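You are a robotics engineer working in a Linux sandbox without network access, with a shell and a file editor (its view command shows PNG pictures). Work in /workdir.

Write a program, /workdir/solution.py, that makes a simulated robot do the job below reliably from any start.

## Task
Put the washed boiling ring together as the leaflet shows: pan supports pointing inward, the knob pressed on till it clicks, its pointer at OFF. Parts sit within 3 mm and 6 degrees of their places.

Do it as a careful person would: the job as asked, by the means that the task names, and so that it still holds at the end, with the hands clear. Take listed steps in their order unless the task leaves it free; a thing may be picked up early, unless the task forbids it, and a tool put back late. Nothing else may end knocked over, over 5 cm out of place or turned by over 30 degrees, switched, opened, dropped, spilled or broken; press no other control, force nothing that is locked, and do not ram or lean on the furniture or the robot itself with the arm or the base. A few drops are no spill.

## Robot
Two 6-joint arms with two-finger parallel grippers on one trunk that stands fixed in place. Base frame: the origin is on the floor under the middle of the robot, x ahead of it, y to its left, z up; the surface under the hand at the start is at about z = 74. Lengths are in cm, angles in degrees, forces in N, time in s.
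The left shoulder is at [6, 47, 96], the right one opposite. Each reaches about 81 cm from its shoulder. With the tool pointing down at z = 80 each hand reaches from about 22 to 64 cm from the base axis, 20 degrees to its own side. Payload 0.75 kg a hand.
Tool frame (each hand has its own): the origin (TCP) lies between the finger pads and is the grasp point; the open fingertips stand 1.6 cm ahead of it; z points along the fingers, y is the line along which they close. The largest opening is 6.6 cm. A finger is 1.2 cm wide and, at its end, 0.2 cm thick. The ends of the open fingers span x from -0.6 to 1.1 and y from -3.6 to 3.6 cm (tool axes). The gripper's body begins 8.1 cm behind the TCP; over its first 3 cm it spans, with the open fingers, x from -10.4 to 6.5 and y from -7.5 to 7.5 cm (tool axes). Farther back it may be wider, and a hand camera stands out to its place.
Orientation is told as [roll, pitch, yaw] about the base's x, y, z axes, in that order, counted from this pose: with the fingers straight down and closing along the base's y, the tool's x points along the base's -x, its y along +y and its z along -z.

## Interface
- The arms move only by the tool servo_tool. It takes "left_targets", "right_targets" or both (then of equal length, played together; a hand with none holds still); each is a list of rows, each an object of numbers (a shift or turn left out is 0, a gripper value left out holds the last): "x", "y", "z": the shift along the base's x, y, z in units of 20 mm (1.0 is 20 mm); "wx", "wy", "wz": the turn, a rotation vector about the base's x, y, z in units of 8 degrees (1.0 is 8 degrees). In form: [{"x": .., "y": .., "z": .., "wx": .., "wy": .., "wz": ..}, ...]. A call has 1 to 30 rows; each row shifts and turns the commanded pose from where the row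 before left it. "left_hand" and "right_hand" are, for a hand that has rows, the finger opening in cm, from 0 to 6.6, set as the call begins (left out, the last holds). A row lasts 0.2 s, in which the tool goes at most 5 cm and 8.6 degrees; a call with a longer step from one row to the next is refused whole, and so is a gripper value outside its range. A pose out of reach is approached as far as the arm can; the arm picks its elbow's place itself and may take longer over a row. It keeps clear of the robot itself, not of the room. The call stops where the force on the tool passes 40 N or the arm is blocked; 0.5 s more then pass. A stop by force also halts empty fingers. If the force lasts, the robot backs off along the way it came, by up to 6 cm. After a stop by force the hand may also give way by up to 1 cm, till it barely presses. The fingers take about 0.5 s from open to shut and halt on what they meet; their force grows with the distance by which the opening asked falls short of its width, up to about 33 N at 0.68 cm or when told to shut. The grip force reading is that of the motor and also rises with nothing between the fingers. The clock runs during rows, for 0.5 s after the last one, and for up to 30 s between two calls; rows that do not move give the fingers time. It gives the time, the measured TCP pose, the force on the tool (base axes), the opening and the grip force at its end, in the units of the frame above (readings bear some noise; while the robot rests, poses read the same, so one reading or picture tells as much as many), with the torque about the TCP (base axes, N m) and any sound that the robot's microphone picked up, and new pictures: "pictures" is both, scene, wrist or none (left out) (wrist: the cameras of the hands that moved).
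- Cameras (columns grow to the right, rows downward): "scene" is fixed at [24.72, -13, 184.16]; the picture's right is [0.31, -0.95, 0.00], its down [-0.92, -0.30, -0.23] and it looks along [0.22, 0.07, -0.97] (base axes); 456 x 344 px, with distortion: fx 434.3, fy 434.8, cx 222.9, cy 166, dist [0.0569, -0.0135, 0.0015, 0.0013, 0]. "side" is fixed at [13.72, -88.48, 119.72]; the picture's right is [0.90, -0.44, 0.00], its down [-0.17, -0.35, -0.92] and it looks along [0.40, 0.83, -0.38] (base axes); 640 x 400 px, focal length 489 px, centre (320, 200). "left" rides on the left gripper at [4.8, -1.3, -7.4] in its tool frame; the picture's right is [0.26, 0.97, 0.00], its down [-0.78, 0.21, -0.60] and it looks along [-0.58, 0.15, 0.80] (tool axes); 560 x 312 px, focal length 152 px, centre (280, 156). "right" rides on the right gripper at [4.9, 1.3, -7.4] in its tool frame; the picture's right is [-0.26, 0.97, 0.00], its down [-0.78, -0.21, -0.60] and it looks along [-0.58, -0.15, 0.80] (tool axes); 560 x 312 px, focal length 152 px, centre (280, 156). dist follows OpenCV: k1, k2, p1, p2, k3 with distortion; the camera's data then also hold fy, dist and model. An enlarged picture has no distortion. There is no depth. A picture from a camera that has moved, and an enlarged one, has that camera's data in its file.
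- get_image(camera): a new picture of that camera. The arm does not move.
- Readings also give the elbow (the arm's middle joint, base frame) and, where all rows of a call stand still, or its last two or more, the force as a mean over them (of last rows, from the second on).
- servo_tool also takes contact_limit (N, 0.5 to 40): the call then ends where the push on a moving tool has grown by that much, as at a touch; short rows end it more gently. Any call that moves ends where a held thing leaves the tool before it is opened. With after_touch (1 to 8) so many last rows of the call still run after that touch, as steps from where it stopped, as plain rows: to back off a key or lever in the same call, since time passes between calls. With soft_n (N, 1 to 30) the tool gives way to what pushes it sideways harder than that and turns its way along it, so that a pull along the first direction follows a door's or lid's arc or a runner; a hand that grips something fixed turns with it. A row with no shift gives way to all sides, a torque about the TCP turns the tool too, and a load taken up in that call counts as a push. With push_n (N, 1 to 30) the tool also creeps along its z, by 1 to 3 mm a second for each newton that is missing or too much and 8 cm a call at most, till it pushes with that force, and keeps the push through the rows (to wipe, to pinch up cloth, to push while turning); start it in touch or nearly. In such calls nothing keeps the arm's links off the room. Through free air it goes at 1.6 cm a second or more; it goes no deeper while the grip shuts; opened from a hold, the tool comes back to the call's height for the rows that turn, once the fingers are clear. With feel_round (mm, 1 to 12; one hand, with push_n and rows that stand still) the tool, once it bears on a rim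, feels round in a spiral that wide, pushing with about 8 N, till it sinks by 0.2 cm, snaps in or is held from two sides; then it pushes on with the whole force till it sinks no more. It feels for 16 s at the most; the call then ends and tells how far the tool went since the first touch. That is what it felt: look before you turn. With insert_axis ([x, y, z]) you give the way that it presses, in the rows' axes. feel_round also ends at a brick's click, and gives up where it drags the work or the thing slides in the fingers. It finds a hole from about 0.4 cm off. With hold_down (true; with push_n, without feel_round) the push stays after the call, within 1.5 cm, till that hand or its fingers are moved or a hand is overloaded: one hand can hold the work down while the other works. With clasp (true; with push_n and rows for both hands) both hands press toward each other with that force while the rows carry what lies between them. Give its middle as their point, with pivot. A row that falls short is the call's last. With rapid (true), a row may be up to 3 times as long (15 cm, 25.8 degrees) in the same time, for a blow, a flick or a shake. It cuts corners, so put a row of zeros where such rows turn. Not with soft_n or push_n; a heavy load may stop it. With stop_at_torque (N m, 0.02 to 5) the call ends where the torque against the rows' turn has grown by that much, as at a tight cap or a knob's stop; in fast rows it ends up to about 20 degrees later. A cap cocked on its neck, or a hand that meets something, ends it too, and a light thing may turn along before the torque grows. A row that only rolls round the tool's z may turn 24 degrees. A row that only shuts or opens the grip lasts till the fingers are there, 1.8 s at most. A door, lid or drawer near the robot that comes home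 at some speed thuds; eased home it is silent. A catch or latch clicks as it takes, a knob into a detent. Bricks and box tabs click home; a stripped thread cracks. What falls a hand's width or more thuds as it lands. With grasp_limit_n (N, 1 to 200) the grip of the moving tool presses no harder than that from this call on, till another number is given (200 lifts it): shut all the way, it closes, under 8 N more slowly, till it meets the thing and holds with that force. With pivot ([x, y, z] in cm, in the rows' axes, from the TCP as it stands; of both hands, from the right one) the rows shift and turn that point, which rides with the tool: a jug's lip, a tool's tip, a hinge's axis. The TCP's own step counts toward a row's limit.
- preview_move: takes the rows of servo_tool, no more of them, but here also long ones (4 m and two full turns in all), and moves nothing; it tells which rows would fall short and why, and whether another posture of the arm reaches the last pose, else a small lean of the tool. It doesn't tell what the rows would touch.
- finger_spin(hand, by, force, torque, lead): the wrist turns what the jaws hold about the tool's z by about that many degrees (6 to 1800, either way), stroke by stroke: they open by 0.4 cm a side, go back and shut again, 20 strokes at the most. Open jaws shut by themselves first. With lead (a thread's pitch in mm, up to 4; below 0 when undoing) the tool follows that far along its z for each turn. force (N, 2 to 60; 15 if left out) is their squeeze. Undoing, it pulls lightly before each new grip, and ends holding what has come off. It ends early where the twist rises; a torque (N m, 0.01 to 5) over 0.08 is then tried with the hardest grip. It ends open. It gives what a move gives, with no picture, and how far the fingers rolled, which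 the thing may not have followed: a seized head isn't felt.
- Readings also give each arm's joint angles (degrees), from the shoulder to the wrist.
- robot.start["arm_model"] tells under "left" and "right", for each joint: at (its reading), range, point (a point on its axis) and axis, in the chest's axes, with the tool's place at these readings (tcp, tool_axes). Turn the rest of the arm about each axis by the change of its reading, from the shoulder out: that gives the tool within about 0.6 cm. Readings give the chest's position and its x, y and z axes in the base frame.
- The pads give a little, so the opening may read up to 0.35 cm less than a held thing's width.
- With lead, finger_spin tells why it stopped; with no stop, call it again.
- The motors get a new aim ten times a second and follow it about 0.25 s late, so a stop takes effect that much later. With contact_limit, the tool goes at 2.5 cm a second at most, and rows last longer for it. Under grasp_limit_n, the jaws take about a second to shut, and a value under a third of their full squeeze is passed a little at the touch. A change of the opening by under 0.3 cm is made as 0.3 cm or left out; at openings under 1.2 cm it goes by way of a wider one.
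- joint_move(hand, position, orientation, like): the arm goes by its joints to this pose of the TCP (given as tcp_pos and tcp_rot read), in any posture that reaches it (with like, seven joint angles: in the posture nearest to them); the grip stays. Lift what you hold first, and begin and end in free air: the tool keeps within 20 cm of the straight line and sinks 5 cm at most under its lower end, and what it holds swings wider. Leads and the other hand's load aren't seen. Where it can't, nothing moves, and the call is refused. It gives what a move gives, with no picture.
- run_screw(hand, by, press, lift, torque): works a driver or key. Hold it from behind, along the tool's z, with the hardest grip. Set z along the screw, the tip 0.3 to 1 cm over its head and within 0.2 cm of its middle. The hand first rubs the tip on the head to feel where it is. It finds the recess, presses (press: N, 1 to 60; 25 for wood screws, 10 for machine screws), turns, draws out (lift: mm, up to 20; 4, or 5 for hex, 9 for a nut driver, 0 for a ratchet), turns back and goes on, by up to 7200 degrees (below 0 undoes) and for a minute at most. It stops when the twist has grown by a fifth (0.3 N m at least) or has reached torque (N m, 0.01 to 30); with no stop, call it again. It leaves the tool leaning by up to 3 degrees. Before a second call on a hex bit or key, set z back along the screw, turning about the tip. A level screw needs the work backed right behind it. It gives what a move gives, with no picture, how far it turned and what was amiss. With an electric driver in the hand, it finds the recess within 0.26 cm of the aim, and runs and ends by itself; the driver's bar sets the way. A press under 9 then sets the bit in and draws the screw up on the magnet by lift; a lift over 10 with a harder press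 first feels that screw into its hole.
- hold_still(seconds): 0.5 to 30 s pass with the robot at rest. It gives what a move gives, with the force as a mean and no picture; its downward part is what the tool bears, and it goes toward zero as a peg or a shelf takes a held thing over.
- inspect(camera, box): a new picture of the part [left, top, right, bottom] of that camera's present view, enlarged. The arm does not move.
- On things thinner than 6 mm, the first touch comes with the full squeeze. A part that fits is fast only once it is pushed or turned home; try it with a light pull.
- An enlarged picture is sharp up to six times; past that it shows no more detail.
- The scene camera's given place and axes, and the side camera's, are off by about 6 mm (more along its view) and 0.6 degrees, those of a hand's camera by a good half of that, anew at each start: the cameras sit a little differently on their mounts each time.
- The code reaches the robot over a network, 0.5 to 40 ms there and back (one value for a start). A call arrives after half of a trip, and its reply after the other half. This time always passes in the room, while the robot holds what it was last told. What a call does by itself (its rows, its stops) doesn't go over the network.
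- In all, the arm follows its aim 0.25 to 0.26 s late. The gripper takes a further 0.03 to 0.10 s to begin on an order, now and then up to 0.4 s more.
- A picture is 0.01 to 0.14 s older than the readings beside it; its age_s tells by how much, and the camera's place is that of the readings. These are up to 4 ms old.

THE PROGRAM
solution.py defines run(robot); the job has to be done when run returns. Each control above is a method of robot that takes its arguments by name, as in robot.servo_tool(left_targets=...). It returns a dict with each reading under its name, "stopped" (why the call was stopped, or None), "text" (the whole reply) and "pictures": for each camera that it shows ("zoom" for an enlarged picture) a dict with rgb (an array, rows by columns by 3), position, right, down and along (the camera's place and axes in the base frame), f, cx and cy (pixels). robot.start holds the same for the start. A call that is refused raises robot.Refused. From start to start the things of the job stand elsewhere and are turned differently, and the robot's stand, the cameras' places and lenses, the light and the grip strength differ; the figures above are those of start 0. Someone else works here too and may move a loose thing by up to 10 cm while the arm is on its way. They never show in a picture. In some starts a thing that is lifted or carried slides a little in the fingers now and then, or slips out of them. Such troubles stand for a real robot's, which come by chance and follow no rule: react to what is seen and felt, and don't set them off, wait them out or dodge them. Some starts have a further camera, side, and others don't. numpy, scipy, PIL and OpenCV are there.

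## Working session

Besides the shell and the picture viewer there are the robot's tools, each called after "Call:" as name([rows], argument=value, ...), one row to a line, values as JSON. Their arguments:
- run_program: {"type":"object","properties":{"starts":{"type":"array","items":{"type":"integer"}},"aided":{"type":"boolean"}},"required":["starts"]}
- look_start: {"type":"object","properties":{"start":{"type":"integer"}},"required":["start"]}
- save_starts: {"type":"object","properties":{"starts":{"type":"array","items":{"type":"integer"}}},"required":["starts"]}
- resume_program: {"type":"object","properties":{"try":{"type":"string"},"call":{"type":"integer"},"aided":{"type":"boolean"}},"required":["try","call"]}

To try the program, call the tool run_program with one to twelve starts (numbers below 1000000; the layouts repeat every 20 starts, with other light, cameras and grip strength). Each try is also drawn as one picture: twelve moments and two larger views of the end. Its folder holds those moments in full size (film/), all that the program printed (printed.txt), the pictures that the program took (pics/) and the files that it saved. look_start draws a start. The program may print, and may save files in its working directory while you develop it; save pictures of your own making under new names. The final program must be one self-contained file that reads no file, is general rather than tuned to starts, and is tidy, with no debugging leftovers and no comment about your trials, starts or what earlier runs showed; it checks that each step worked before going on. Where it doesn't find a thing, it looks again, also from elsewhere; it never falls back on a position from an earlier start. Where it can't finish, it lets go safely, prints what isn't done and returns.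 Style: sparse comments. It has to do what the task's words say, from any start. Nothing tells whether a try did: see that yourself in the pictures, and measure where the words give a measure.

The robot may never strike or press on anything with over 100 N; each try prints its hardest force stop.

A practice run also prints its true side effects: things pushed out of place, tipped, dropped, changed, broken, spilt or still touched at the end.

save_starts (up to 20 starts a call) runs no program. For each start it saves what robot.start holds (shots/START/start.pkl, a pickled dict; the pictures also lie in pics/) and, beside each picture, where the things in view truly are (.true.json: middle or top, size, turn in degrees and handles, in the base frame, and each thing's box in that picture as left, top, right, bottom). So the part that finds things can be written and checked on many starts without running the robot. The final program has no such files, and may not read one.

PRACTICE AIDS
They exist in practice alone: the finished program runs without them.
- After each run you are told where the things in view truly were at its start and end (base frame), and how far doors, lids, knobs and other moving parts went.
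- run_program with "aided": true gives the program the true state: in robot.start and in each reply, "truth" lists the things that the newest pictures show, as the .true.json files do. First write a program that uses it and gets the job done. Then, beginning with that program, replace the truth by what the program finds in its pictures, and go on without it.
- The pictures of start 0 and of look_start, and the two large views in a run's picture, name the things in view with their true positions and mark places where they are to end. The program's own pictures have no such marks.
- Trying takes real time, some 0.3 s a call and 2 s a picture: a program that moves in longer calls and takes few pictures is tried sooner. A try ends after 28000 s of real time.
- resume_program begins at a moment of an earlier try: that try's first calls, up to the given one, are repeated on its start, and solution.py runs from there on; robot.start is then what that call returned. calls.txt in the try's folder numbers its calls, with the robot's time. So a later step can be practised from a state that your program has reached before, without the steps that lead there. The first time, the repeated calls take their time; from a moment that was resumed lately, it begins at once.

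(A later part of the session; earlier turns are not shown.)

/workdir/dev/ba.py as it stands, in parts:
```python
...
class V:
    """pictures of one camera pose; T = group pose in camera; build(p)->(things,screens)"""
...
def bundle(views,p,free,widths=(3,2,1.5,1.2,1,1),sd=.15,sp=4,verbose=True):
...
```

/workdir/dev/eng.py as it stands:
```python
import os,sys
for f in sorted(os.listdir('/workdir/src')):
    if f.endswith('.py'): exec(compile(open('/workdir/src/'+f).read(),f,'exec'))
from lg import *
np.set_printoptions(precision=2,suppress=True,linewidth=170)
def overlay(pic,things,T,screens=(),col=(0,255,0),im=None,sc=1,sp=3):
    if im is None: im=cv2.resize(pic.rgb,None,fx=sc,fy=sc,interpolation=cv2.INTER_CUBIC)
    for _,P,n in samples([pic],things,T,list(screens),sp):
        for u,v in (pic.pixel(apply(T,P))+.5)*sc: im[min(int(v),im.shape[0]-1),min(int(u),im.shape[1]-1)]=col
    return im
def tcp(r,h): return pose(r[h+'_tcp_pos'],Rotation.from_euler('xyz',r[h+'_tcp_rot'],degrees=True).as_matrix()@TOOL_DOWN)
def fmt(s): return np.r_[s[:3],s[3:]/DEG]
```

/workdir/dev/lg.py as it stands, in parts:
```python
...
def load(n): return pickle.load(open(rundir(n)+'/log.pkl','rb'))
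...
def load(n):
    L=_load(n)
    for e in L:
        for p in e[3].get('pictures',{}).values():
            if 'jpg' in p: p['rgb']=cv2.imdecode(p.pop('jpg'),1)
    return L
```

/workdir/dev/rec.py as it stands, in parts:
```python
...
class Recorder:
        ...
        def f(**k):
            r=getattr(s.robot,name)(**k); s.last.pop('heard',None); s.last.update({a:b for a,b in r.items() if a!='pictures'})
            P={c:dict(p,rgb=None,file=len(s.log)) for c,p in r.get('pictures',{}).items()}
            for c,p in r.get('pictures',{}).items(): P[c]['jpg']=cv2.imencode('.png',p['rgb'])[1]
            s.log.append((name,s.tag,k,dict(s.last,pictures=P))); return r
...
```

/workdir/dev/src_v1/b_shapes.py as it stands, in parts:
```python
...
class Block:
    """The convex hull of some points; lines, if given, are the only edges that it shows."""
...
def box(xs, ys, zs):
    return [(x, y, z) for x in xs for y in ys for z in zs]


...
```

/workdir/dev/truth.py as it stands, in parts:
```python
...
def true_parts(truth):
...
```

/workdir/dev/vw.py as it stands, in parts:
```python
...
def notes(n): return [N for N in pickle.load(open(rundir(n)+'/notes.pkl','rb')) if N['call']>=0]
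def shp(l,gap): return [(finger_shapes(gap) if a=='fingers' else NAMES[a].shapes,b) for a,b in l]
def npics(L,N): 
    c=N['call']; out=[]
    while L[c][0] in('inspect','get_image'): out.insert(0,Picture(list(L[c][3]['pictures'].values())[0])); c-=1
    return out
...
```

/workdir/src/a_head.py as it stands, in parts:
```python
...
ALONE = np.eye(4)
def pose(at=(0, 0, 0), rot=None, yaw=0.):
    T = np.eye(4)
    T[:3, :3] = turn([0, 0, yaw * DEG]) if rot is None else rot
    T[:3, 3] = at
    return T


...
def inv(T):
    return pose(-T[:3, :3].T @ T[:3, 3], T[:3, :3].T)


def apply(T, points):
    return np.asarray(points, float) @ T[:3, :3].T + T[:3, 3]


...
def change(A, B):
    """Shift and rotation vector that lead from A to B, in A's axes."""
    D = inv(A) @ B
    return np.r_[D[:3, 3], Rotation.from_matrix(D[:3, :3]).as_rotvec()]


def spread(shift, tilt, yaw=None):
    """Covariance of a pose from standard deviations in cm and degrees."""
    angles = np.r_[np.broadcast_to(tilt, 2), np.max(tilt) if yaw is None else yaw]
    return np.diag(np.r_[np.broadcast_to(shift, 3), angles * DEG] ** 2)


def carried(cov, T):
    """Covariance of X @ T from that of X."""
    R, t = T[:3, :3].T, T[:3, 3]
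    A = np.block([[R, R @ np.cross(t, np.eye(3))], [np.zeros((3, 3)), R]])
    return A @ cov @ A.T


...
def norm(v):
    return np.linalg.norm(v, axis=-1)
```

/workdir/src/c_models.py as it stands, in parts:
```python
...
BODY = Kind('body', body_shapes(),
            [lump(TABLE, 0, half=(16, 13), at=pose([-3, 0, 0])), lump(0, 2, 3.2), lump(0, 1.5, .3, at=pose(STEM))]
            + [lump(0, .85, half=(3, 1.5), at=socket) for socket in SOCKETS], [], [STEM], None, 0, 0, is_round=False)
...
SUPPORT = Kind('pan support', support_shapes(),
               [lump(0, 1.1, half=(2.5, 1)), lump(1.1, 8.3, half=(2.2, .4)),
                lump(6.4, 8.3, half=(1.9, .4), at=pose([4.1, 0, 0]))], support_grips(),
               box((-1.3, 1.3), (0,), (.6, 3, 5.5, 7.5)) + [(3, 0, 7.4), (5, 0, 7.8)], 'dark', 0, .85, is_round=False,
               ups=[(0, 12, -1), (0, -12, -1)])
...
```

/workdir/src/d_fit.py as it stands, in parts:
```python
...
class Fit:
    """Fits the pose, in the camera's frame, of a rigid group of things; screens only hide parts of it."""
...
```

```bash
cd /workdir; grep -v '   body' runs/025_start16/dbg.txt | cut -c1-200 | awk '/TAKE pan/{f=1} f' | head -70
```

```text
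TAKE pan support right lean -28 w 0.8 cost 0.6 at [37.20 -24.32 74.03] tilt 0.1 yaw 86.1 #360 t=492
   part #364 m=0.94 n=273 q=0.76/0.76 d[0.3 0.2 0.0 0.3 -0.5 -0.6] [-17.82 -35.52 -6.98] tilt 0.4 yaw 82.4  TRUE c[-17.69 -33.73 -2.90] err[0.11 -0.08 0.08] tilt 0 yaw 82
   part #368 m=0.91 n=287 q=0.74/0.74 d[-0.0 -0.0 0.0 -0.1 0.1 -0.1] [-17.79 -35.55 -6.96] tilt 0.3 yaw 82.3  TRUE c[-17.69 -33.73 -2.90] err[0.13 -0.12 0.10] tilt 0 yaw 82
   load #376 m=0.89 n=236 q=0.65/0.66 d[0.0 0.0 -0.0 0.7 0.8 -0.0] gap 0.76 [-17.68 -35.72 -4.08] tilt 0.7 yaw 82.2  TRUE c[-17.60 -33.93 0.10] err[0.17 -0.01 -0.05] tilt 0 yaw 82
 SEAT [-8.32 -8.32 0.00] tilt 0.0 yaw 45.0 #376
   load #382 m=0.84 n=230 q=0.59/0.60 d[-0.0 -0.0 -0.0 -0.3 0.2 0.1] gap 0.76 [-8.64 -8.20 4.49] tilt 1.3 yaw 45.1  TRUE c[-7.47 -6.92 8.80] err[0.14 0.01 -0.20] tilt 0 yaw 45
   load #386 m=0.85 n=223 q=0.60/0.61 d[0.0 -0.0 -0.0 -0.1 0.1 0.0] gap 0.76 [-8.19 -8.50 2.02] tilt 0.8 yaw 44.6  TRUE c[-7.09 -7.34 6.40] err[0.19 0.11 -0.26] tilt 1 yaw 44
   load #391 m=0.86 n=215 q=0.61/0.60 d[-0.0 0.0 -0.0 0.0 0.1 0.0] gap 0.76 [-8.18 -8.19 1.49] tilt 0.1 yaw 45.0  TRUE c[-7.08 -7.04 5.90] err[0.13 0.10 -0.26] tilt 2 yaw 44
   dip #397 short 0.53 F [-6 -8 6]
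   load #400 m=0.80 n=206 q=0.44/0.55 WIDE d[-0.2 -0.1 0.0 -0.6 3.1 0.5] gap 0.76 [-8.42 -8.49 0.61] tilt 3.6 yaw 45.4  TRUE c[-7.29 -7.23 4.80] err[0.23 0.21 -0.15] tilt 4 yaw 44
   SAID #401 ['the right tool went since the first touch: [0.04, 0.0, -0.52]'] F [-8 -10 6]
   load #405 m=0.72 n=233 q=0.24/0.47 WIDE d[-1.2 0.0 0.4 0.3 12.0 0.4] gap 0.76 [-9.42 -9.52 0.55] tilt 16.6 yaw 45.4  TRUE c[-7.71 -7.71 4.20] err[0.28 0.25 -0.17] tilt 17 yaw 44
   load #409 m=0.82 n=207 q=0.61/0.65 d[-0.0 0.0 0.0 0.0 0.1 -0.1] gap 0.76 [-8.96 -8.86 0.73] tilt 3.1 yaw 45.2  TRUE c[-7.91 -7.70 4.90] err[0.32 0.25 -0.12] tilt 4 yaw 44
   load #413 m=0.81 n=219 q=0.59/0.64 d[-0.0 0.0 -0.0 0.0 -0.0 -0.1] gap 0.76 [-8.28 -8.20 1.24] tilt 0.2 yaw 44.9  TRUE c[-7.39 -7.23 5.50] err[0.33 0.25 -0.10] tilt 0 yaw 44
   dip #419 short 0.62 F [-3 -4 5]
   load #422 m=0.74 n=236 q=0.53/0.58 d[-0.2 0.0 0.0 0.0 1.0 -0.1] gap 0.76 [-8.23 -8.32 0.73] tilt 1.1 yaw 44.9  TRUE c[-7.29 -7.33 4.90] err[0.34 0.31 -0.06] tilt 2 yaw 44
   SAID #423 ['the right tool went since the first touch: [0.01, -0.01, -0.63]'] F [3 1 8]
   load #427 m=0.76 n=225 q=0.22/0.54 WIDE d[-1.8 0.0 0.5 0.4 16.6 -0.6] gap 0.76 [-9.65 -9.64 0.63] tilt 17.5 yaw 43.7  TRUE c[-7.82 -7.81 4.20] err[0.27 0.18 -0.14] tilt 16 yaw 43
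   load #431 m=0.89 n=217 q=0.62/0.64 d[0.0 -0.1 0.0 -0.4 0.7 -0.1] gap 0.76 [-9.88 -9.71 0.85] tilt 9.1 yaw 44.4  TRUE c[-8.54 -8.27 4.80] err[0.36 0.23 -0.13] tilt 7 yaw 43
Looking again: the right arm stopped: stopped in row 7 (right hand): the arm was blocked; the commanded pose is now the measured one.
 LAY [37.03 -24.08 74.04] tilt 0.3 yaw 85.4 #435
   load #442 m=0.85 n=241 q=0.62/0.64 d[-0.1 0.0 0.0 0.1 0.2 0.0] gap 0.76 [-24.37 -28.50 5.11] tilt 24.7 yaw 80.9  TRUE c[-24.45 -28.96 9.50] err[0.53 0.33 0.08] tilt 24 yaw 80
   settle False #445 [-5.82 -6.28 0.81]
   dip #448 short 0.98 F [9 4 29]
   SAID #453 ['heard: thud'] F [-2 1 -5]
  view #466 found 5 of 5
SURVEY #466 t=647 knob [48.3 -6.9 75.1]; support [70.2 -20.5 78.2]; support [45.2 -22.0 78.2]; support [51.9 -21.1 78.1]; support [28.0 -26.7 78.1]
TAKE pan support right lean -28 w 0.8 cost 0.8 at [51.50 -22.81 74.00] tilt 0.2 yaw 77.1 #466 t=647
   see_part FAILED #471 m=0.79 n=18 q=0.54/0.63 WIDE d[0.7 0.1 0.0 0.1 0.1 -4.0]
Looking again: the pan support is not where it was.
  view #482 found 5 of 5
SURVEY #482 t=680 knob [48.3 -6.9 75.1]; support [70.2 -20.5 78.2]; support [45.2 -22.0 78.2]; support [79.6 11.5 78.1]; support [51.1 -24.5 78.2]
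TAKE pan support right lean -28 w 0.8 cost 1.0 at [45.39 -23.78 74.01] tilt 0.4 yaw 96.1 #482 t=680
   part #487 m=0.89 n=194 q=0.66/0.67 d[0.4 -0.4 -0.2 -0.5 -0.9 -0.1] [-8.80 -35.21 -7.14] tilt 0.6 yaw 93.1  TRUE c[-9.37 -33.66 -2.90] err[0.48 0.16 -0.07] tilt 0 yaw 93
   part #491 m=0.81 n=61 q=0.65/0.66 d[-0.1 -0.2 0.2 -0.5 -0.2 -0.0] [-8.64 -35.30 -7.02] tilt 0.9 yaw 93.1  TRUE c[-9.37 -33.66 -2.90] err[0.61 0.05 0.05] tilt 0 yaw 93
   settle False #495 [-8.75 14.44 11.17]
   settle False #501 [-20.88 4.30 -1.72]
Looking again: the fingers did not get to the pan support.
  view #514 found 5 of 5
SURVEY #514 t=745 knob [48.3 -6.9 75.1]; support [70.1 -20.5 78.2]; support [45.2 -22.0 78.2]; support [79.5 11.5 78.1]; support [51.0 -24.5 78.2]
TAKE pan support right lean -21 w 0.8 cost 1.4 at [51.42 -22.81 74.02] tilt 0.1 yaw -104.0 #514 t=745
   part #519 m=0.68 n=222 q=0.31/0.51 WIDE d[2.2 -5.0 -0.4 0.4 -0.4 18.6] [-8.49 -35.57 -7.25] tilt 0.4 yaw -88.2  TRUE c[-9.37 -33.66 -2.90] err[0.92 -3.63 -0.19] tilt 0 yaw 93
TAKE pan support right lean -28 w 0.8 cost 3.2 at [45.32 -23.79 74.00] tilt 0.4 yaw 96.1 #519 t=767
   part #524 m=0.95 n=114 q=0.74/0.74 d[-0.3 -0.1 0.1 -0.4 0.2 -2.9] [-9.21 -35.88 -6.91] tilt 0.4 yaw 90.4  TRUE c[-9.37 -33.66 -2.90] err[0.15 -0.44 0.13] tilt 0 yaw 93
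   part #529 m=0.95 n=54 q=0.69/0.81 WIDE d[1.2 -1.1 -0.3 -0.9 -1.4 4.4] [-8.11 -34.70 -7.21] tilt 1.4 yaw 94.8  TRUE c[-9.37 -33.66 -2.90] err[1.05 0.62 -0.13] tilt 0 yaw 93
   settle False #535 [-28.05 -21.54 -4.18]
   settle False #545 [-25.22 -24.24 -6.60]
Looking again: the fingers did not get to the pan support.
  view #559 found 5 of 5
SURVEY #559 t=826 knob [48.3 -6.9 75.1]; support [70.1 -20.5 78.1]; support [45.2 -22.0 78.1]; support [31.5 -53.6 78.1]; support [79.6 11.5 78.1]
TAKE pan support right lean -28 w 0.8 cost 0.7 at [32.68 -52.33 73.94] tilt 0.5 yaw -134.6 #559 t=826
   see_part FAILED #566 m=0.00 n=0 q=0.00/0.00 d[0.0 0.0 0.0 0.0 0.0 0.0]
Looking again: the pan support is not where it was.
  view #579 found 5 of 5
SURVEY #579 t=851 knob [48.3 -6.9 75.1]; support [70.1 -20.5 78.1]; support [45.2 -22.0 78.1]; support [32.0 -48.1 78.1]; support [79.6 11.5 78.1]
TAKE pan support right lean -28 w 0.8 cost 0.8 at [32.98 -46.65 73.96] tilt 0.3 yaw -124.8 #579 t=851
   see_part FAILED #586 m=0.00 n=0 q=0.00/0.00 d[0.0 0.0 0.0 0.0 0.0 0.0]
Looking again: the pan support is not where it was.
  view #599 found 5 of 5
SURVEY #599 t=882 knob [48.3 -6.9 75.1]; support [70.1 -20.5 78.1]; support [45.2 -22.0 78.1]; support [79.6 11.5 78.1]; support [51.1 -24.5 78.1]
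TAKE pan support right lean -21 w 0.8 cost 1.4 at [51.46 -22.81 73.98] tilt 0.1 yaw -103.6 #599 t=882
   see_part FAILED #606 m=0.00 n=0 q=0.00/0.00 d[0.0 0.0 0.0 0.0 0.0 0.0]
Looking again: the pan support is not where it was.
  view #619 found 5 of 5
SURVEY #619 t=912 knob [48.3 -6.9 75.1]; support [70.1 -20.5 78.1]; support [45.2 -22.0 78.1]; support [79.6 11.5 78.0]; support [25.9 -4.5 78.1]
TAKE pan support right lean -28 w 0.8 cost 0.7 at [25.88 -6.21 73.96] tilt 0.4 yaw 90.8 #619 t=912
   see_part FAILED #625 m=0.20 n=4 q=0.16/0.17 d[-0.1 0.1 -0.2 0.0 0.1 0.2]
Looking again: the pan support is not where it was.
  view #638 found 5 of 5
SURVEY #638 t=940 knob [48.3 -6.9 75.1]; support [70.1 -20.5 78.1]; support [45.2 -22.0 78.1]; support [79.6 11.5 78.0]; support [31.9 -44.7 78.1]
```

```bash
cd /workdir; cat dev/sup.py; cat dev/cap1.py; cat dev/truth.py; cat dev/rec.py; cat dev/vw.py
```

```text
import sys,re,glob
from eng import *
for d in sorted(sum([glob.glob('/workdir/runs/'+a) for a in sys.argv[1:]],[])):
    cur=None
    for l in open(d+'/dbg.txt'):
        if l.startswith('TAKE'):
            cur=' '.join(l.split()[3:8]) if 'pan sup' in l else None; out=[]; seat=False
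        elif cur and l.startswith(' SEAT'): seat=True; where=re.search(r'yaw (\S+)',l).group(1)
        elif cur and seat and ('load #' in l or 'CHECK' in l) and 'err[' in l:
            e=np.array(re.search(r'err\[(.*?)\]',l).group(1).split(),float); yaw=float(re.search(r'tilt \S+ yaw (\S+)  TRUE',l).group(1))
            e=turn([0,0,-yaw*DEG])@e; out.append(('W' if 'WIDE' in l else '')+('C' if 'CHECK' in l else '')+'(%3.0f %3.0f %3.0f)'%tuple(e*100))
            if 'CHECK' in l: print(d[-11:].strip('/'),f'{cur:22s}',f'{where:>6s}',' '.join(out))
from vw import *
from ba import V,bundle
def cap(p): return [Lathe([(0,0),(p['r0'],0),(p['r0'],p['z0']),(p['r1'],p['z0']),(p['r2'],p['z1']),(p['r3'],p['z2']),(0,1.7)],soft=(2,5))]
views=[]
for s in (0,2,3,4,5):
    n=f'023_start{s}'; L=load(n); NS=notes(n)
    for N in NS:
        if N['used'] and len(N['things'])==1 and N['things'][0][0]=='burner cap' and N['count']>150:
            pics=npics(L,N)
            body=[M for M in NS if M['call']==N['call'] and M['used'] and M['things'][0][0]=='body']
            tp=true_parts(L[N['call']][3]['truth']); c=[t for t in tp if t.kind is CAP][0]; sm=[t for t in tp if t.kind is SMALL]
            scr=shp(N['screens'],N['gap'])
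            if body:
                M=body[0]; seat=[b for a,b in M['things'] if a=='small flame crown'][0]
                B=[t for t in tp if t.kind is BODY][0].pose
                # true cap relative to true small crown, carried by the fitted small crown
                rel=inv(B)[:3,:3]@(np.array(c.t['centre'])-[*sm[0].t['centre'][:2],B[2,3]])
                mid=apply(M['pose'],rel+[*seat[:2,3],0]); T=N['pose'].copy(); T[:3,3]=mid-T[:3,2]*.85
                e=inv(N['pose'])[:3,:3]@(N['pose'][:3,3]-T[:3,3]); eye=inv(N['pose'])[:3,3]; u=-eye[:2]/norm(eye[:2])
                print(s,N['call'],'away %.2f side %.2f z %.2f'%(e[:2]@u,np.cross(u,e[:2]),e[2]),'eye',eye)
                v=V(pics,N['pose'],lambda p,scr=scr:([(cap(p),ALONE)],scr),spread(.012,1,.01)); v.T0=T; views.append(v)
            else: views.append(V(pics,N['pose'],lambda p,scr=scr:([(cap(p),ALONE)],scr),spread(.3,1,.01)))
            del pics
p=dict(r0=1.25,z0=.65,r1=2.5,r2=2.5,z1=1.45,r3=1.9,z2=1.62)
p=bundle(views,p,['z0','r1','r2','z1'],widths=(3,3,2,2,1.5,1.2,1,1))
NAMES={k.name:k for k in STACK+[SUPPORT,KNOB,BODY]}; NAMES.update({'burner cover ring':RING,'gas knob':KNOB,'boiling ring body':BODY})
def true_parts(truth):
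    out=[]
    for t in truth:
        k=NAMES.get(t['name']); c=t['centre']
        if k is BODY: out.insert(0,Part(k,pose([c[0],c[1],t['foot_top_z'][0]+7],yaw=t['yaw']+90)@pose([2,0,0])))
        elif k: out.append(Part(k,pose([c[0],c[1],t['foot_top_z'][0]],yaw=t['yaw']+180)@pose([-1.75*(k is SUPPORT),0,0])))
        if k: (out[0] if k is BODY else out[-1]).t=t
    return out

import pickle as _pk, time as _tm
np.set_printoptions(precision=2,suppress=True,linewidth=170)
class Recorder:
    """records all calls"""
    def __init__(s,robot):
        s.robot=robot; s.start=robot.start; s.Refused=robot.Refused; s.last=dict(robot.start); s.tag=''; s.log=[('start','',{},robot.start)]; s.notes=[]
    def __getattr__(s,name):
        def f(**k):
            r=getattr(s.robot,name)(**k); s.last.pop('heard',None); s.last.update({a:b for a,b in r.items() if a!='pictures'})
            P={c:dict(p,rgb=None,file=len(s.log)) for c,p in r.get('pictures',{}).items()}
            for c,p in r.get('pictures',{}).items(): P[c]['jpg']=cv2.imencode('.png',p['rgb'])[1]
            s.log.append((name,s.tag,k,dict(s.last,pictures=P))); return r
        return f
    def dump(s): _pk.dump(s.log,open('log.pkl','wb')); _pk.dump(s.notes,open('notes.pkl','wb'))
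from eng import *
import sys
exec(open('truth.py').read())
def notes(n): return [N for N in pickle.load(open(rundir(n)+'/notes.pkl','rb')) if N['call']>=0]
def shp(l,gap): return [(finger_shapes(gap) if a=='fingers' else NAMES[a].shapes,b) for a,b in l]
def npics(L,N): 
    c=N['call']; out=[]
    while L[c][0] in('inspect','get_image'): out.insert(0,Picture(list(L[c][3]['pictures'].values())[0])); c-=1
    return out
def draw(L,NS,call,which=-1,raw=False):
    ns=[N for N in NS if N['call']==call and N.get('used',True)]; p=npics(L,dict(call=call))[which]; im=p.rgb.copy()
    if raw: im=(255*(im/255.)**.6).astype(np.uint8)
    for N,col in zip(ns,[(0,255,0),(255,0,255),(0,255,255)]):
        if not raw: overlay(p,shp(N['things'],N['gap']),N['pose'],shp(N['screens'],N['gap']),col,im)
    cv2.putText(im,str(call),(4,16),0,.55,(255,255,0),2); return im
if __name__=='__main__':
    ims=[]
    for a in sys.argv[1:]:
        if 'start' in a: L=load(a); NS=notes(a)
        else: ims.append(draw(L,NS,int(a.strip('wr')),0 if 'w' in a else -1,'r' in a))
    mosaic(ims,2 if len(ims)<7 else 3,scale=1.3 if len(ims)<7 else .9)
```

```bash
cd /workdir/dev; cat ba.py; cat eng.py; python vw.py 025_start16 391 391r 413 413r
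```

```text
from eng import *
class V:
    """pictures of one camera pose; T = group pose in camera; build(p)->(things,screens)"""
    def __init__(s,pictures,T,build,cov): s.pics=sorted(pictures,key=lambda p:-p.f); s.T=T; s.T0=T.copy(); s.build=build; s.info=np.linalg.inv(cov)
def bundle(views,p,free,widths=(3,2,1.5,1.2,1,1),sd=.15,sp=4,verbose=True):
    p=dict(p); p0=dict(p); n=len(free)
    for w in widths:
        S=np.eye(n)/sd**2; g=-np.array([p[k]-p0[k] for k in free])/sd**2; back=[]; tot=[]
        for v in views:
            T=v.T; eye=inv(T)[:3,3]; f=v.pics[0].f
            things,screens=v.build(p); step=lambda q:sp*norm(q-eye)/f
            P,Tg=edge_points(things,eye,step)
            D=[]
            for k in free:
                for e in (1e-5,-1e-5,1e-7,-1e-7):
                    Q=edge_points(v.build(dict(p,**{k:p[k]+e}))[0],eye,step)[0]
                    if Q.shape==P.shape and abs(Q-P).max()<30*abs(e): D.append((Q-P)/e); break
                else: D.append(0*P)
            D=np.stack(D,-1) if n else np.zeros(P.shape+(0,))
            X=apply(T,P); free_=(X[:,2]>2)&np.any([q.inside(q.pixel(X)) for q in v.pics],0)
            free_[free_]=~hidden(things,P[free_],eye); free_[free_]=~hidden(screens,X[free_],np.zeros(3))
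            rows=[]
            for q in v.pics:
                uv=q.pixel(X); t=(q.pixel(X+.01*Tg@T[:3,:3].T)-uv)*norm(X)[:,None]*100/q.f
                m=free_&q.inside(uv)&(norm(t)>.25); free_&=~q.inside(uv)
                if not m.any(): continue
                nn=t[m,::-1]*[-1,1]/norm(t[m])[:,None]; x=X[m]
                sl=np.c_[nn,-(nn*x[:,:2]).sum(1)/x[:,2]]*q.f/x[:,2:]@T[:3,:3]
                pl,pw,_=q.crossings(uv[m],nn,int(3*w+1))
                K=pw*np.exp(-.5*(pl/w)**2); ms=K.sum(1); tg=(K*pl).sum(1)/(ms+1e-9)
                rows.append((np.c_[sl,np.cross(P[m],sl)],np.einsum('ni,nik->nk',sl,D[m]),tg,ms**2/(ms**2+.1)*q.f/f,K.max(1)))
            if not rows: back.append(None); continue
            A,B,r,W,km=(np.concatenate(a) for a in zip(*rows)); r=r*1.3
            tot.append(np.mean(km>.2))
            H=A.T@(W[:,None]*A)+v.info; C=A.T@(W[:,None]*B); a=A.T@(W*r)-v.info@change(v.T0,T); Hi=np.linalg.inv(H)
            S+=B.T@(W[:,None]*B)-C.T@Hi@C; g+=B.T@(W*r)-C.T@Hi@a; back.append((Hi,a,C))
        d=np.linalg.solve(S,g) if n else np.zeros(0)
        for k,x in zip(free,d): p[k]+=x
        for v,b in zip(views,back):
            if b: v.T=v.T@nudge(b[0]@(b[1]-b[2]@d))
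    if verbose:
        print('match',np.round(tot,2))
        if n: print(' '.join(f'{k}={p[k]:.3f}({s*1000:.0f})' for k,s in zip(free,np.sqrt(np.diag(np.linalg.inv(S))))))
    return p
def groups(n,hand,tags=None):
    """zoom pictures grouped by stop"""
    out=[]; L=load(n); cur=None
    for i,(name,tag,k,r) in enumerate(L):
        if name in('inspect','get_image'):
            if k['camera']==hand and (tags is None or tag in tags):
                if cur is None: cur=[[],r,i]; out.append(cur)
                cur[0].append(Picture(list(r['pictures'].values())[0]))
        else: cur=None
    return out
import os,sys
for f in sorted(os.listdir('/workdir/src')):
    if f.endswith('.py'): exec(compile(open('/workdir/src/'+f).read(),f,'exec'))
from lg import *
np.set_printoptions(precision=2,suppress=True,linewidth=170)
def overlay(pic,things,T,screens=(),col=(0,255,0),im=None,sc=1,sp=3):
    if im is None: im=cv2.resize(pic.rgb,None,fx=sc,fy=sc,interpolation=cv2.INTER_CUBIC)
    for _,P,n in samples([pic],things,T,list(screens),sp):
        for u,v in (pic.pixel(apply(T,P))+.5)*sc: im[min(int(v),im.shape[0]-1),min(int(u),im.shape[1]-1)]=col
    return im
def tcp(r,h): return pose(r[h+'_tcp_pos'],Rotation.from_euler('xyz',r[h+'_tcp_rot'],degrees=True).as_matrix()@TOOL_DOWN)
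def fmt(s): return np.r_[s[:3],s[3:]/DEG]
```

View /workdir/v/a.png

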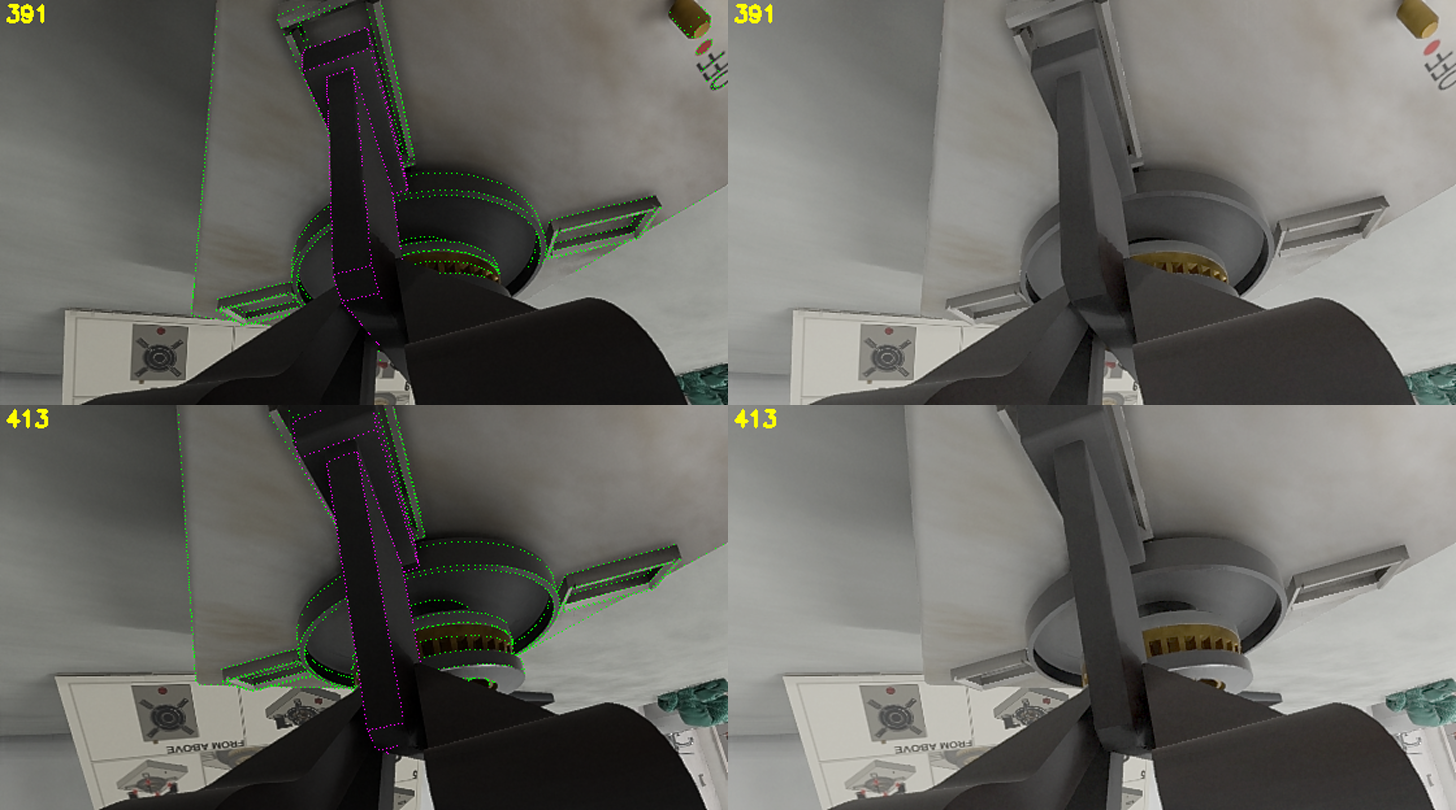

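```bash
cd /workdir/dev; cat > sup2.py <<'E'
from vw import *
from ba import V,bundle
def sup(p):
    outline = [(-p['ub'], p['fh']), (-p['ub'], p['top']-p['cz']), (-p['ub']+p['cx'], p['top']), (p['nx'], p['top']), (p['nx'], p['nz']), (p['uf'], p['nb']), (p['uf'], p['fh'])]
    t=p['t']
    lines = [[(x, y, z), (x2, y, z2)] for (x, z), (x2, z2) in zip(outline, outline[1:] + outline[:1])
             for y in (-t, t)] + [[(x, -t, z), (x, t, z)] for x, z in outline]
    upright, nose = outline[:3] + [(p['uf'], p['top']), outline[6]], [(2.1, p['top']), *outline[3:6], (2.1, p['nb'])]
    c=np.array(box((-p['fl'], p['fl']), (-p['fw'], p['fw']), (p['f0'], p['fh'])))
    fl=[[c[i],c[j]] for i in range(8) for j in range(i) if bin(i^j).count('1')==1]
    return [Block(c,fl), Block([(x, y, z) for x, z in upright for y in (-t, t)], lines), Block([(x, y, z) for x, z in nose for y in (-t, t)], [])]
views=[]; rng=np.random.RandomState(0)
for n in [f'023_start{s}' for s in range(6)]+['025_start1','025_start7','025_start12','025_start16']:
    L=load(n); NS=notes(n)
    for N in NS:
        if N['used'] and len(N['things'])==1 and N['things'][0][0]=='pan support' and N['count']>100:
            body=[M for M in NS if M['call']==N['call'] and M['used'] and M['things'][0][0]=='body']
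            if not body or rng.rand()<.55: continue
            M=body[0]; tp=true_parts(L[N['call']][3]['truth']); B=[t for t in tp if t.kind is BODY]
            if not B: continue
            B=B[0].pose; est=apply(inv(M['pose'])@N['pose'],[1.75,0,4.15])
            c=min([t for t in tp if t.kind is SUPPORT],key=lambda t:norm(apply(inv(B),t.t['centre'])-est))
            if c.t['tilt']>2: continue
            if not views: print(c.t)
            T=N['pose'].copy(); T[:3,3]=apply(M['pose'],apply(inv(B),c.t['centre']))-T[:3,:3]@[1.75,0,4.15]
            if norm(T[:3,3]-N['pose'][:3,3])>.5: continue
            scr=shp(N['screens'],N['gap']); pics=npics(L,N)
            eye=inv(N['pose'])[:3,3]; e=change(T,N['pose'])[:3]; ray=(np.array([0,0,4])-eye); ray/=norm(ray)
            print(n,N['call'],'eye',eye.round(0),'err',e,'ray %.2f'%(e@ray),'gap %.1f'%N['gap'])
            v=V(pics,N['pose'],lambda p,scr=scr:([(sup(p),ALONE)],scr),carried(spread(.02,3,3),pose([-1.75,0,-4.15]))); v.T0=T; views.append(v)
    del L
p=dict(ub=2.2,fh=1.1,top=8.3,cz=.4,cx=.4,nx=6,nz=7.5,uf=2.2,nb=5.9,t=.4,fl=2.5,fw=1.,f0=0.)
p=bundle(views,p,list(p),widths=(3,2,2,1.5,1.2,1,1))
E
time python sup2.py
```

```text
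{'name': 'pan support', 'centre': [40.0, -16.2, 87.6], 'size': [8.5, 2.0, 8.3], 'yaw': -134.0, 'tilt': 1, 'foot_top_z': [83.4, 91.8]}
023_start0 374 eye [-5.  1. 14.] err [ 0.01  0.11 -0.23] ray 0.20 gap 0.8
023_start0 378 eye [-5.  1. 14.] err [-0.03  0.1  -0.2 ] ray 0.15 gap 0.8
023_start0 419 eye [-3.  1. 15.] err [-0.07  0.13 -0.19] ray 0.15 gap 0.8
023_start0 427 eye [-3.  1. 15.] err [ 0.01  0.06 -0.2 ] ray 0.18 gap 0.8
023_start0 439 eye [-3.  1. 15.] err [ 0.08  0.12 -0.09] ray 0.10 gap 0.8
023_start0 468 eye [ 7. -1. 12.] err [-0.02  0.04 -0.27] ray 0.21 gap 0.8
023_start0 476 eye [ 7. -1. 12.] err [-0.09  0.05 -0.16] ray 0.18 gap 0.8
023_start0 488 eye [ 7. -1. 12.] err [-0.06  0.05 -0.26] ray 0.23 gap 0.8
023_start0 528 eye [ 9. -1. 10.] err [-0.11  0.12 -0.06] ray 0.14 gap 0.8
023_start0 533 eye [ 9. -1. 10.] err [-0.23  0.15 -0.16] ray 0.30 gap 0.8
023_start0 541 eye [10. -1. 14.] err [-0.1   0.14 -0.02] ray 0.10 gap 6.6
023_start2 368 eye [-6.  1. 13.] err [-0.05 -0.12  0.  ] ray -0.01 gap 0.8
023_start2 372 eye [-6.  1. 13.] err [-0.07  0.    0.02] ray -0.05 gap 0.8
023_start2 386 eye [-6.  1. 13.] err [-0.05 -0.09 -0.11] ray 0.08 gap 0.8
023_start2 418 eye [ 1. -2. 14.] err [ 0.15 -0.06  0.08] ray -0.10 gap 4.4
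023_start2 426 eye [ 1. -2. 14.] err [ 0.23 -0.1   0.15] ray -0.20 gap 4.4
023_start2 473 eye [1. 9. 6.] err [-0.11 -0.12 -0.06] ray 0.14 gap 4.4
023_start2 485 eye [1. 9. 6.] err [ 0.04 -0.02 -0.08] ray 0.03 gap 4.4
023_start2 519 eye [1. 9. 6.] err [-0.26 -0.18 -0.15] ray 0.25 gap 4.4
023_start2 523 eye [1. 9. 6.] err [-0.14 -0.05 -0.02] ray 0.07 gap 4.4
023_start2 530 eye [1. 9. 6.] err [0.01 0.03 0.02] ray -0.04 gap 4.4
023_start2 542 eye [1. 9. 6.] err [-0.   -0.06 -0.07] ray 0.08 gap 4.4
023_start2 550 eye [ 1. 10. 10.] err [-0.15 -0.15 -0.11] ray 0.20 gap 6.4
023_start2 620 eye [-2. -1. 13.] err [-0.15  0.15  0.01] ray -0.01 gap 4.4
023_start2 633 eye [-1. -2. 13.] err [-0.03  0.08 -0.06] ray 0.07 gap 4.4
023_start2 641 eye [ 0. -3. 16.] err [-0.14  0.08  0.05] ray -0.02 gap 6.4
023_start2 694 eye [ 1. 10. 11.] err [-0.06 -0.12 -0.09] ray 0.15 gap 6.4
023_start3 376 eye [-6.  1. 14.] err [-0.08 -0.08 -0.06] ray 0.02 gap 0.8
023_start3 421 eye [1. 9. 6.] err [-0.18 -0.23  0.01] ray 0.25 gap 4.3
023_start3 477 eye [ 2. -3. 14.] err [-0.02 -0.04  0.03] ray -0.04 gap 4.3
023_start3 566 eye [ 1. -8.  6.] err [-0.02  0.04  0.04] ray 0.04 gap 4.3
023_start3 586 eye [  1. -11.   9.] err [-0.07 -0.02  0.09] ray -0.05 gap 6.4
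023_start4 424 eye [-5.  1. 14.] err [-0.07 -0.02 -0.13] ray 0.09 gap 0.8
023_start4 431 eye [-5.  1. 14.] err [-0.03 -0.09 -0.16] ray 0.14 gap 0.8
023_start4 436 eye [-5.  1. 14.] err [-0.08 -0.08 -0.18] ray 0.14 gap 0.8
023_start4 556 eye [1. 9. 6.] err [ 0.02 -0.17  0.09] ray 0.14 gap 4.4
023_start4 563 eye [1. 9. 6.] err [-0.01 -0.14  0.04] ray 0.13 gap 4.4
023_start4 643 eye [-1. -1. 13.] err [ 0.02 -0.09 -0.15] ray 0.14 gap 4.4
023_start4 647 eye [-1. -1. 13.] err [-0.03 -0.16 -0.18] ray 0.16 gap 4.4
023_start4 662 eye [-1. -3. 16.] err [-0.04 -0.05 -0.16] ray 0.14 gap 6.4
023_start5 360 eye [-5.  1. 14.] err [-0.02  0.11 -0.18] ray 0.14 gap 0.8
023_start5 386 eye [-5.  1. 18.] err [-0.1   0.12  0.06] ray -0.10 gap 3.0
023_start5 414 eye [1. 9. 6.] err [-0.05 -0.13 -0.08] ray 0.15 gap 4.4
023_start5 430 eye [1. 9. 6.] err [ 0.03 -0.02 -0.09] ray 0.04 gap 4.4
023_start5 493 eye [-7. -1. 12.] err [-0.    0.07 -0.02] ray 0.03 gap 0.8
023_start5 497 eye [-7. -1. 12.] err [-0.01  0.05 -0.05] ray 0.04 gap 0.8
023_start5 505 eye [-7. -1. 12.] err [-0.04  0.02 -0.14] ray 0.09 gap 0.8
023_start5 513 eye [-8. -1. 16.] err [-0.07  0.05  0.04] ray -0.06 gap 3.0
023_start5 583 eye [ 1. -9.  6.] err [-0.07  0.15 -0.  ] ray 0.15 gap 4.4
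023_start5 600 eye [  1. -11.  10.] err [-0.09  0.08  0.  ] ray 0.07 gap 6.4
025_start1 355 eye [-6.  1. 12.] err [ 0.06  0.05 -0.18] ray 0.18 gap 0.8
025_start1 363 eye [-6.  1. 12.] err [ 0.04 -0.03 -0.19] ray 0.18 gap 0.8
025_start1 376 eye [-7.  1. 17.] err [ 0.    0.03 -0.05] ray 0.04 gap 3.0
025_start1 436 eye [-5. -2. 14.] err [-0.02 -0.03 -0.16] ray 0.13 gap 0.8
025_start1 440 eye [-5. -2. 14.] err [ 0.01  0.04 -0.06] ray 0.06 gap 0.8
025_start1 444 eye [-5. -2. 14.] err [-0.05 -0.03 -0.06] ray 0.02 gap 0.8
025_start1 449 eye [-5. -2. 14.] err [ 0.07  0.01 -0.09] ray 0.11 gap 0.8
025_start1 479 eye [1. 8. 6.] err [0.24 0.14 0.17] ray -0.20 gap 4.4
025_start1 483 eye [1. 8. 6.] err [0.22 0.01 0.09] ray -0.06 gap 4.4
025_start1 493 eye [1. 8. 6.] err [0.11 0.02 0.11] ray -0.05 gap 4.4
025_start1 592 eye [ 8.  2. 11.] err [-0.02 -0.01  0.06] ray -0.02 gap 0.8
025_start1 601 eye [ 8.  2. 11.] err [-0.12  0.04 -0.02] ray 0.10 gap 0.8
025_start7 348 eye [-7.  1. 13.] err [ 0.04 -0.03 -0.28] ray 0.25 gap 0.8
025_start7 355 eye [-7.  1. 13.] err [ 0.04 -0.   -0.2 ] ray 0.19 gap 0.8
025_start7 366 eye [-7.  1. 13.] err [ 0.09  0.04 -0.2 ] ray 0.21 gap 0.8
025_start7 374 eye [-8.  1. 17.] err [-0.03  0.05 -0.01] ray -0.02 gap 3.0
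025_start7 401 eye [ 8.  2. 11.] err [-0.05  0.15 -0.08] ray 0.07 gap 0.8
025_start7 409 eye [ 8.  2. 11.] err [-0.04  0.05 -0.08] ray 0.07 gap 0.8
025_start7 485 eye [-6. -2. 13.] err [ 0.06 -0.05 -0.02] ray 0.04 gap 0.8
025_start7 489 eye [-6. -2. 13.] err [-0.02 -0.04  0.  ] ray -0.02 gap 0.8
025_start7 494 eye [-6. -2. 13.] err [-0.07 -0.03 -0.1 ] ray 0.04 gap 0.8
025_start7 509 eye [-6. -2. 18.] err [-0.11 -0.02  0.06] ray -0.11 gap 3.0
025_start7 534 eye [1. 9. 5.] err [ 0.02 -0.05  0.06] ray 0.03 gap 4.3
025_start7 538 eye [1. 9. 5.] err [-0.03 -0.05  0.04] ray 0.05 gap 4.3
025_start7 553 eye [1. 9. 6.] err [ 0.02 -0.08 -0.09] ray 0.09 gap 4.3
025_start12 408 eye [-8.  1. 10.] err [ 0.13  0.03 -0.09] ray 0.15 gap 0.8
025_start12 416 eye [-8.  1. 10.] err [0.1  0.02 0.  ] ray 0.08 gap 0.8
025_start12 423 eye [-8.  1. 10.] err [ 0.12  0.02 -0.08] ray 0.14 gap 0.8
025_start12 431 eye [-10.   1.  13.] err [ 0.02  0.05 -0.01] ray 0.02 gap 3.0
025_start12 466 eye [ 8.  2. 12.] err [-0.02  0.05 -0.09] ray 0.06 gap 0.8
025_start12 494 eye [ 6.  2. 14.] err [-0.02  0.22 -0.22] ray 0.16 gap 0.8
025_start12 507 eye [ 6.  2. 14.] err [-0.06 -0.01 -0.17] ray 0.17 gap 0.8
025_start16 386 eye [-7.  2. 12.] err [ 0.22 -0.05 -0.25] ray 0.34 gap 0.8
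match [0.88 0.87 0.86 0.82 0.89 0.78 0.68 0.76 0.83 0.82 0.86 0.93 0.94 0.89 0.96 0.91 0.94 0.8  0.88 0.9  0.91 0.77 0.97 0.98 0.96 0.87 0.98 0.92 0.87 0.84 0.92 0.94 0.65
 0.74 0.63 0.83 0.83 0.93 0.92 0.87 0.86 0.86 0.81 0.68 0.9  0.88 0.93 0.93 0.95 0.97 0.94 0.93 0.95 0.88 0.87 0.86 0.9  0.94 0.93 0.94 0.93 0.89 0.89 0.9  0.9  0.97
 0.95 0.89 0.94 0.92 0.9  0.9  0.9  0.91 0.79 0.88 0.87 0.83 0.73 0.91 0.9  0.87 0.93]
ub=2.206(2) fh=1.126(4) top=8.292(3) cz=0.412(4) cx=0.393(2) nx=6.000(5) nz=7.438(5) uf=2.180(2) nb=5.826(5) t=0.385(0) fl=2.504(2) fw=1.010(1) f0=-0.053(5)
real	0m14.908s
user	0m14.107s
sys	0m0.976s
```

```bash
cd /workdir/dev; cat >> sup2.py <<'E'
p0=dict(ub=2.2,fh=1.1,top=8.3,cz=.4,cx=.4,nx=6,nz=7.5,uf=2.2,nb=5.9,t=.4,fl=2.5,fw=1.,f0=0.)
for name,q in (('old',p0),('t',dict(p0,t=.385)),('t+n',dict(p0,t=.385,nz=7.44,nb=5.83,fh=1.12,uf=2.18)),('new',p)):
    E=[]
    for v in views:
        th,scr=v.build(q); f=Fit(v.pics,th,v.T,spread(.3,3),scr,0)
        e=inv(v.T0)[:3,:3]@(apply(f.pose,[1.75,0,4.15])-apply(v.T0,[1.75,0,4.15])); eye=inv(v.T0)[:3,3]; ray=(np.array([0,0,4])-eye); ray/=norm(ray)
        E.append([*e,e@ray,abs(eye[1])<3.5,f.quality])
    E=np.array(E); m=E[:,4]>0
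    print(name,'top',E[m,:4].mean(0),E[m,:4].std(0),'side',E[~m,:4].mean(0),E[~m,:4].std(0),'q %.3f'%E[:,5].mean())
E
python sup2.py | tail -4
```

```text
old top [-0.04  0.02 -0.06  0.05] [0.08 0.08 0.09 0.1 ] side [-0.02 -0.05 -0.01  0.06] [0.11 0.08 0.08 0.1 ] q 0.586
t top [-0.05  0.02  0.04 -0.06] [0.07 0.09 0.08 0.09] side [-0.02 -0.04 -0.01  0.05] [0.11 0.08 0.08 0.1 ] q 0.606
t+n top [-0.06  0.02  0.03 -0.05] [0.07 0.09 0.09 0.1 ] side [-0.01 -0.03 -0.02  0.04] [0.11 0.09 0.08 0.11] q 0.616
new top [-0.05  0.02  0.03 -0.04] [0.07 0.09 0.09 0.1 ] side [-0.01 -0.03 -0.02  0.05] [0.11 0.09 0.08 0.11] q 0.622
```

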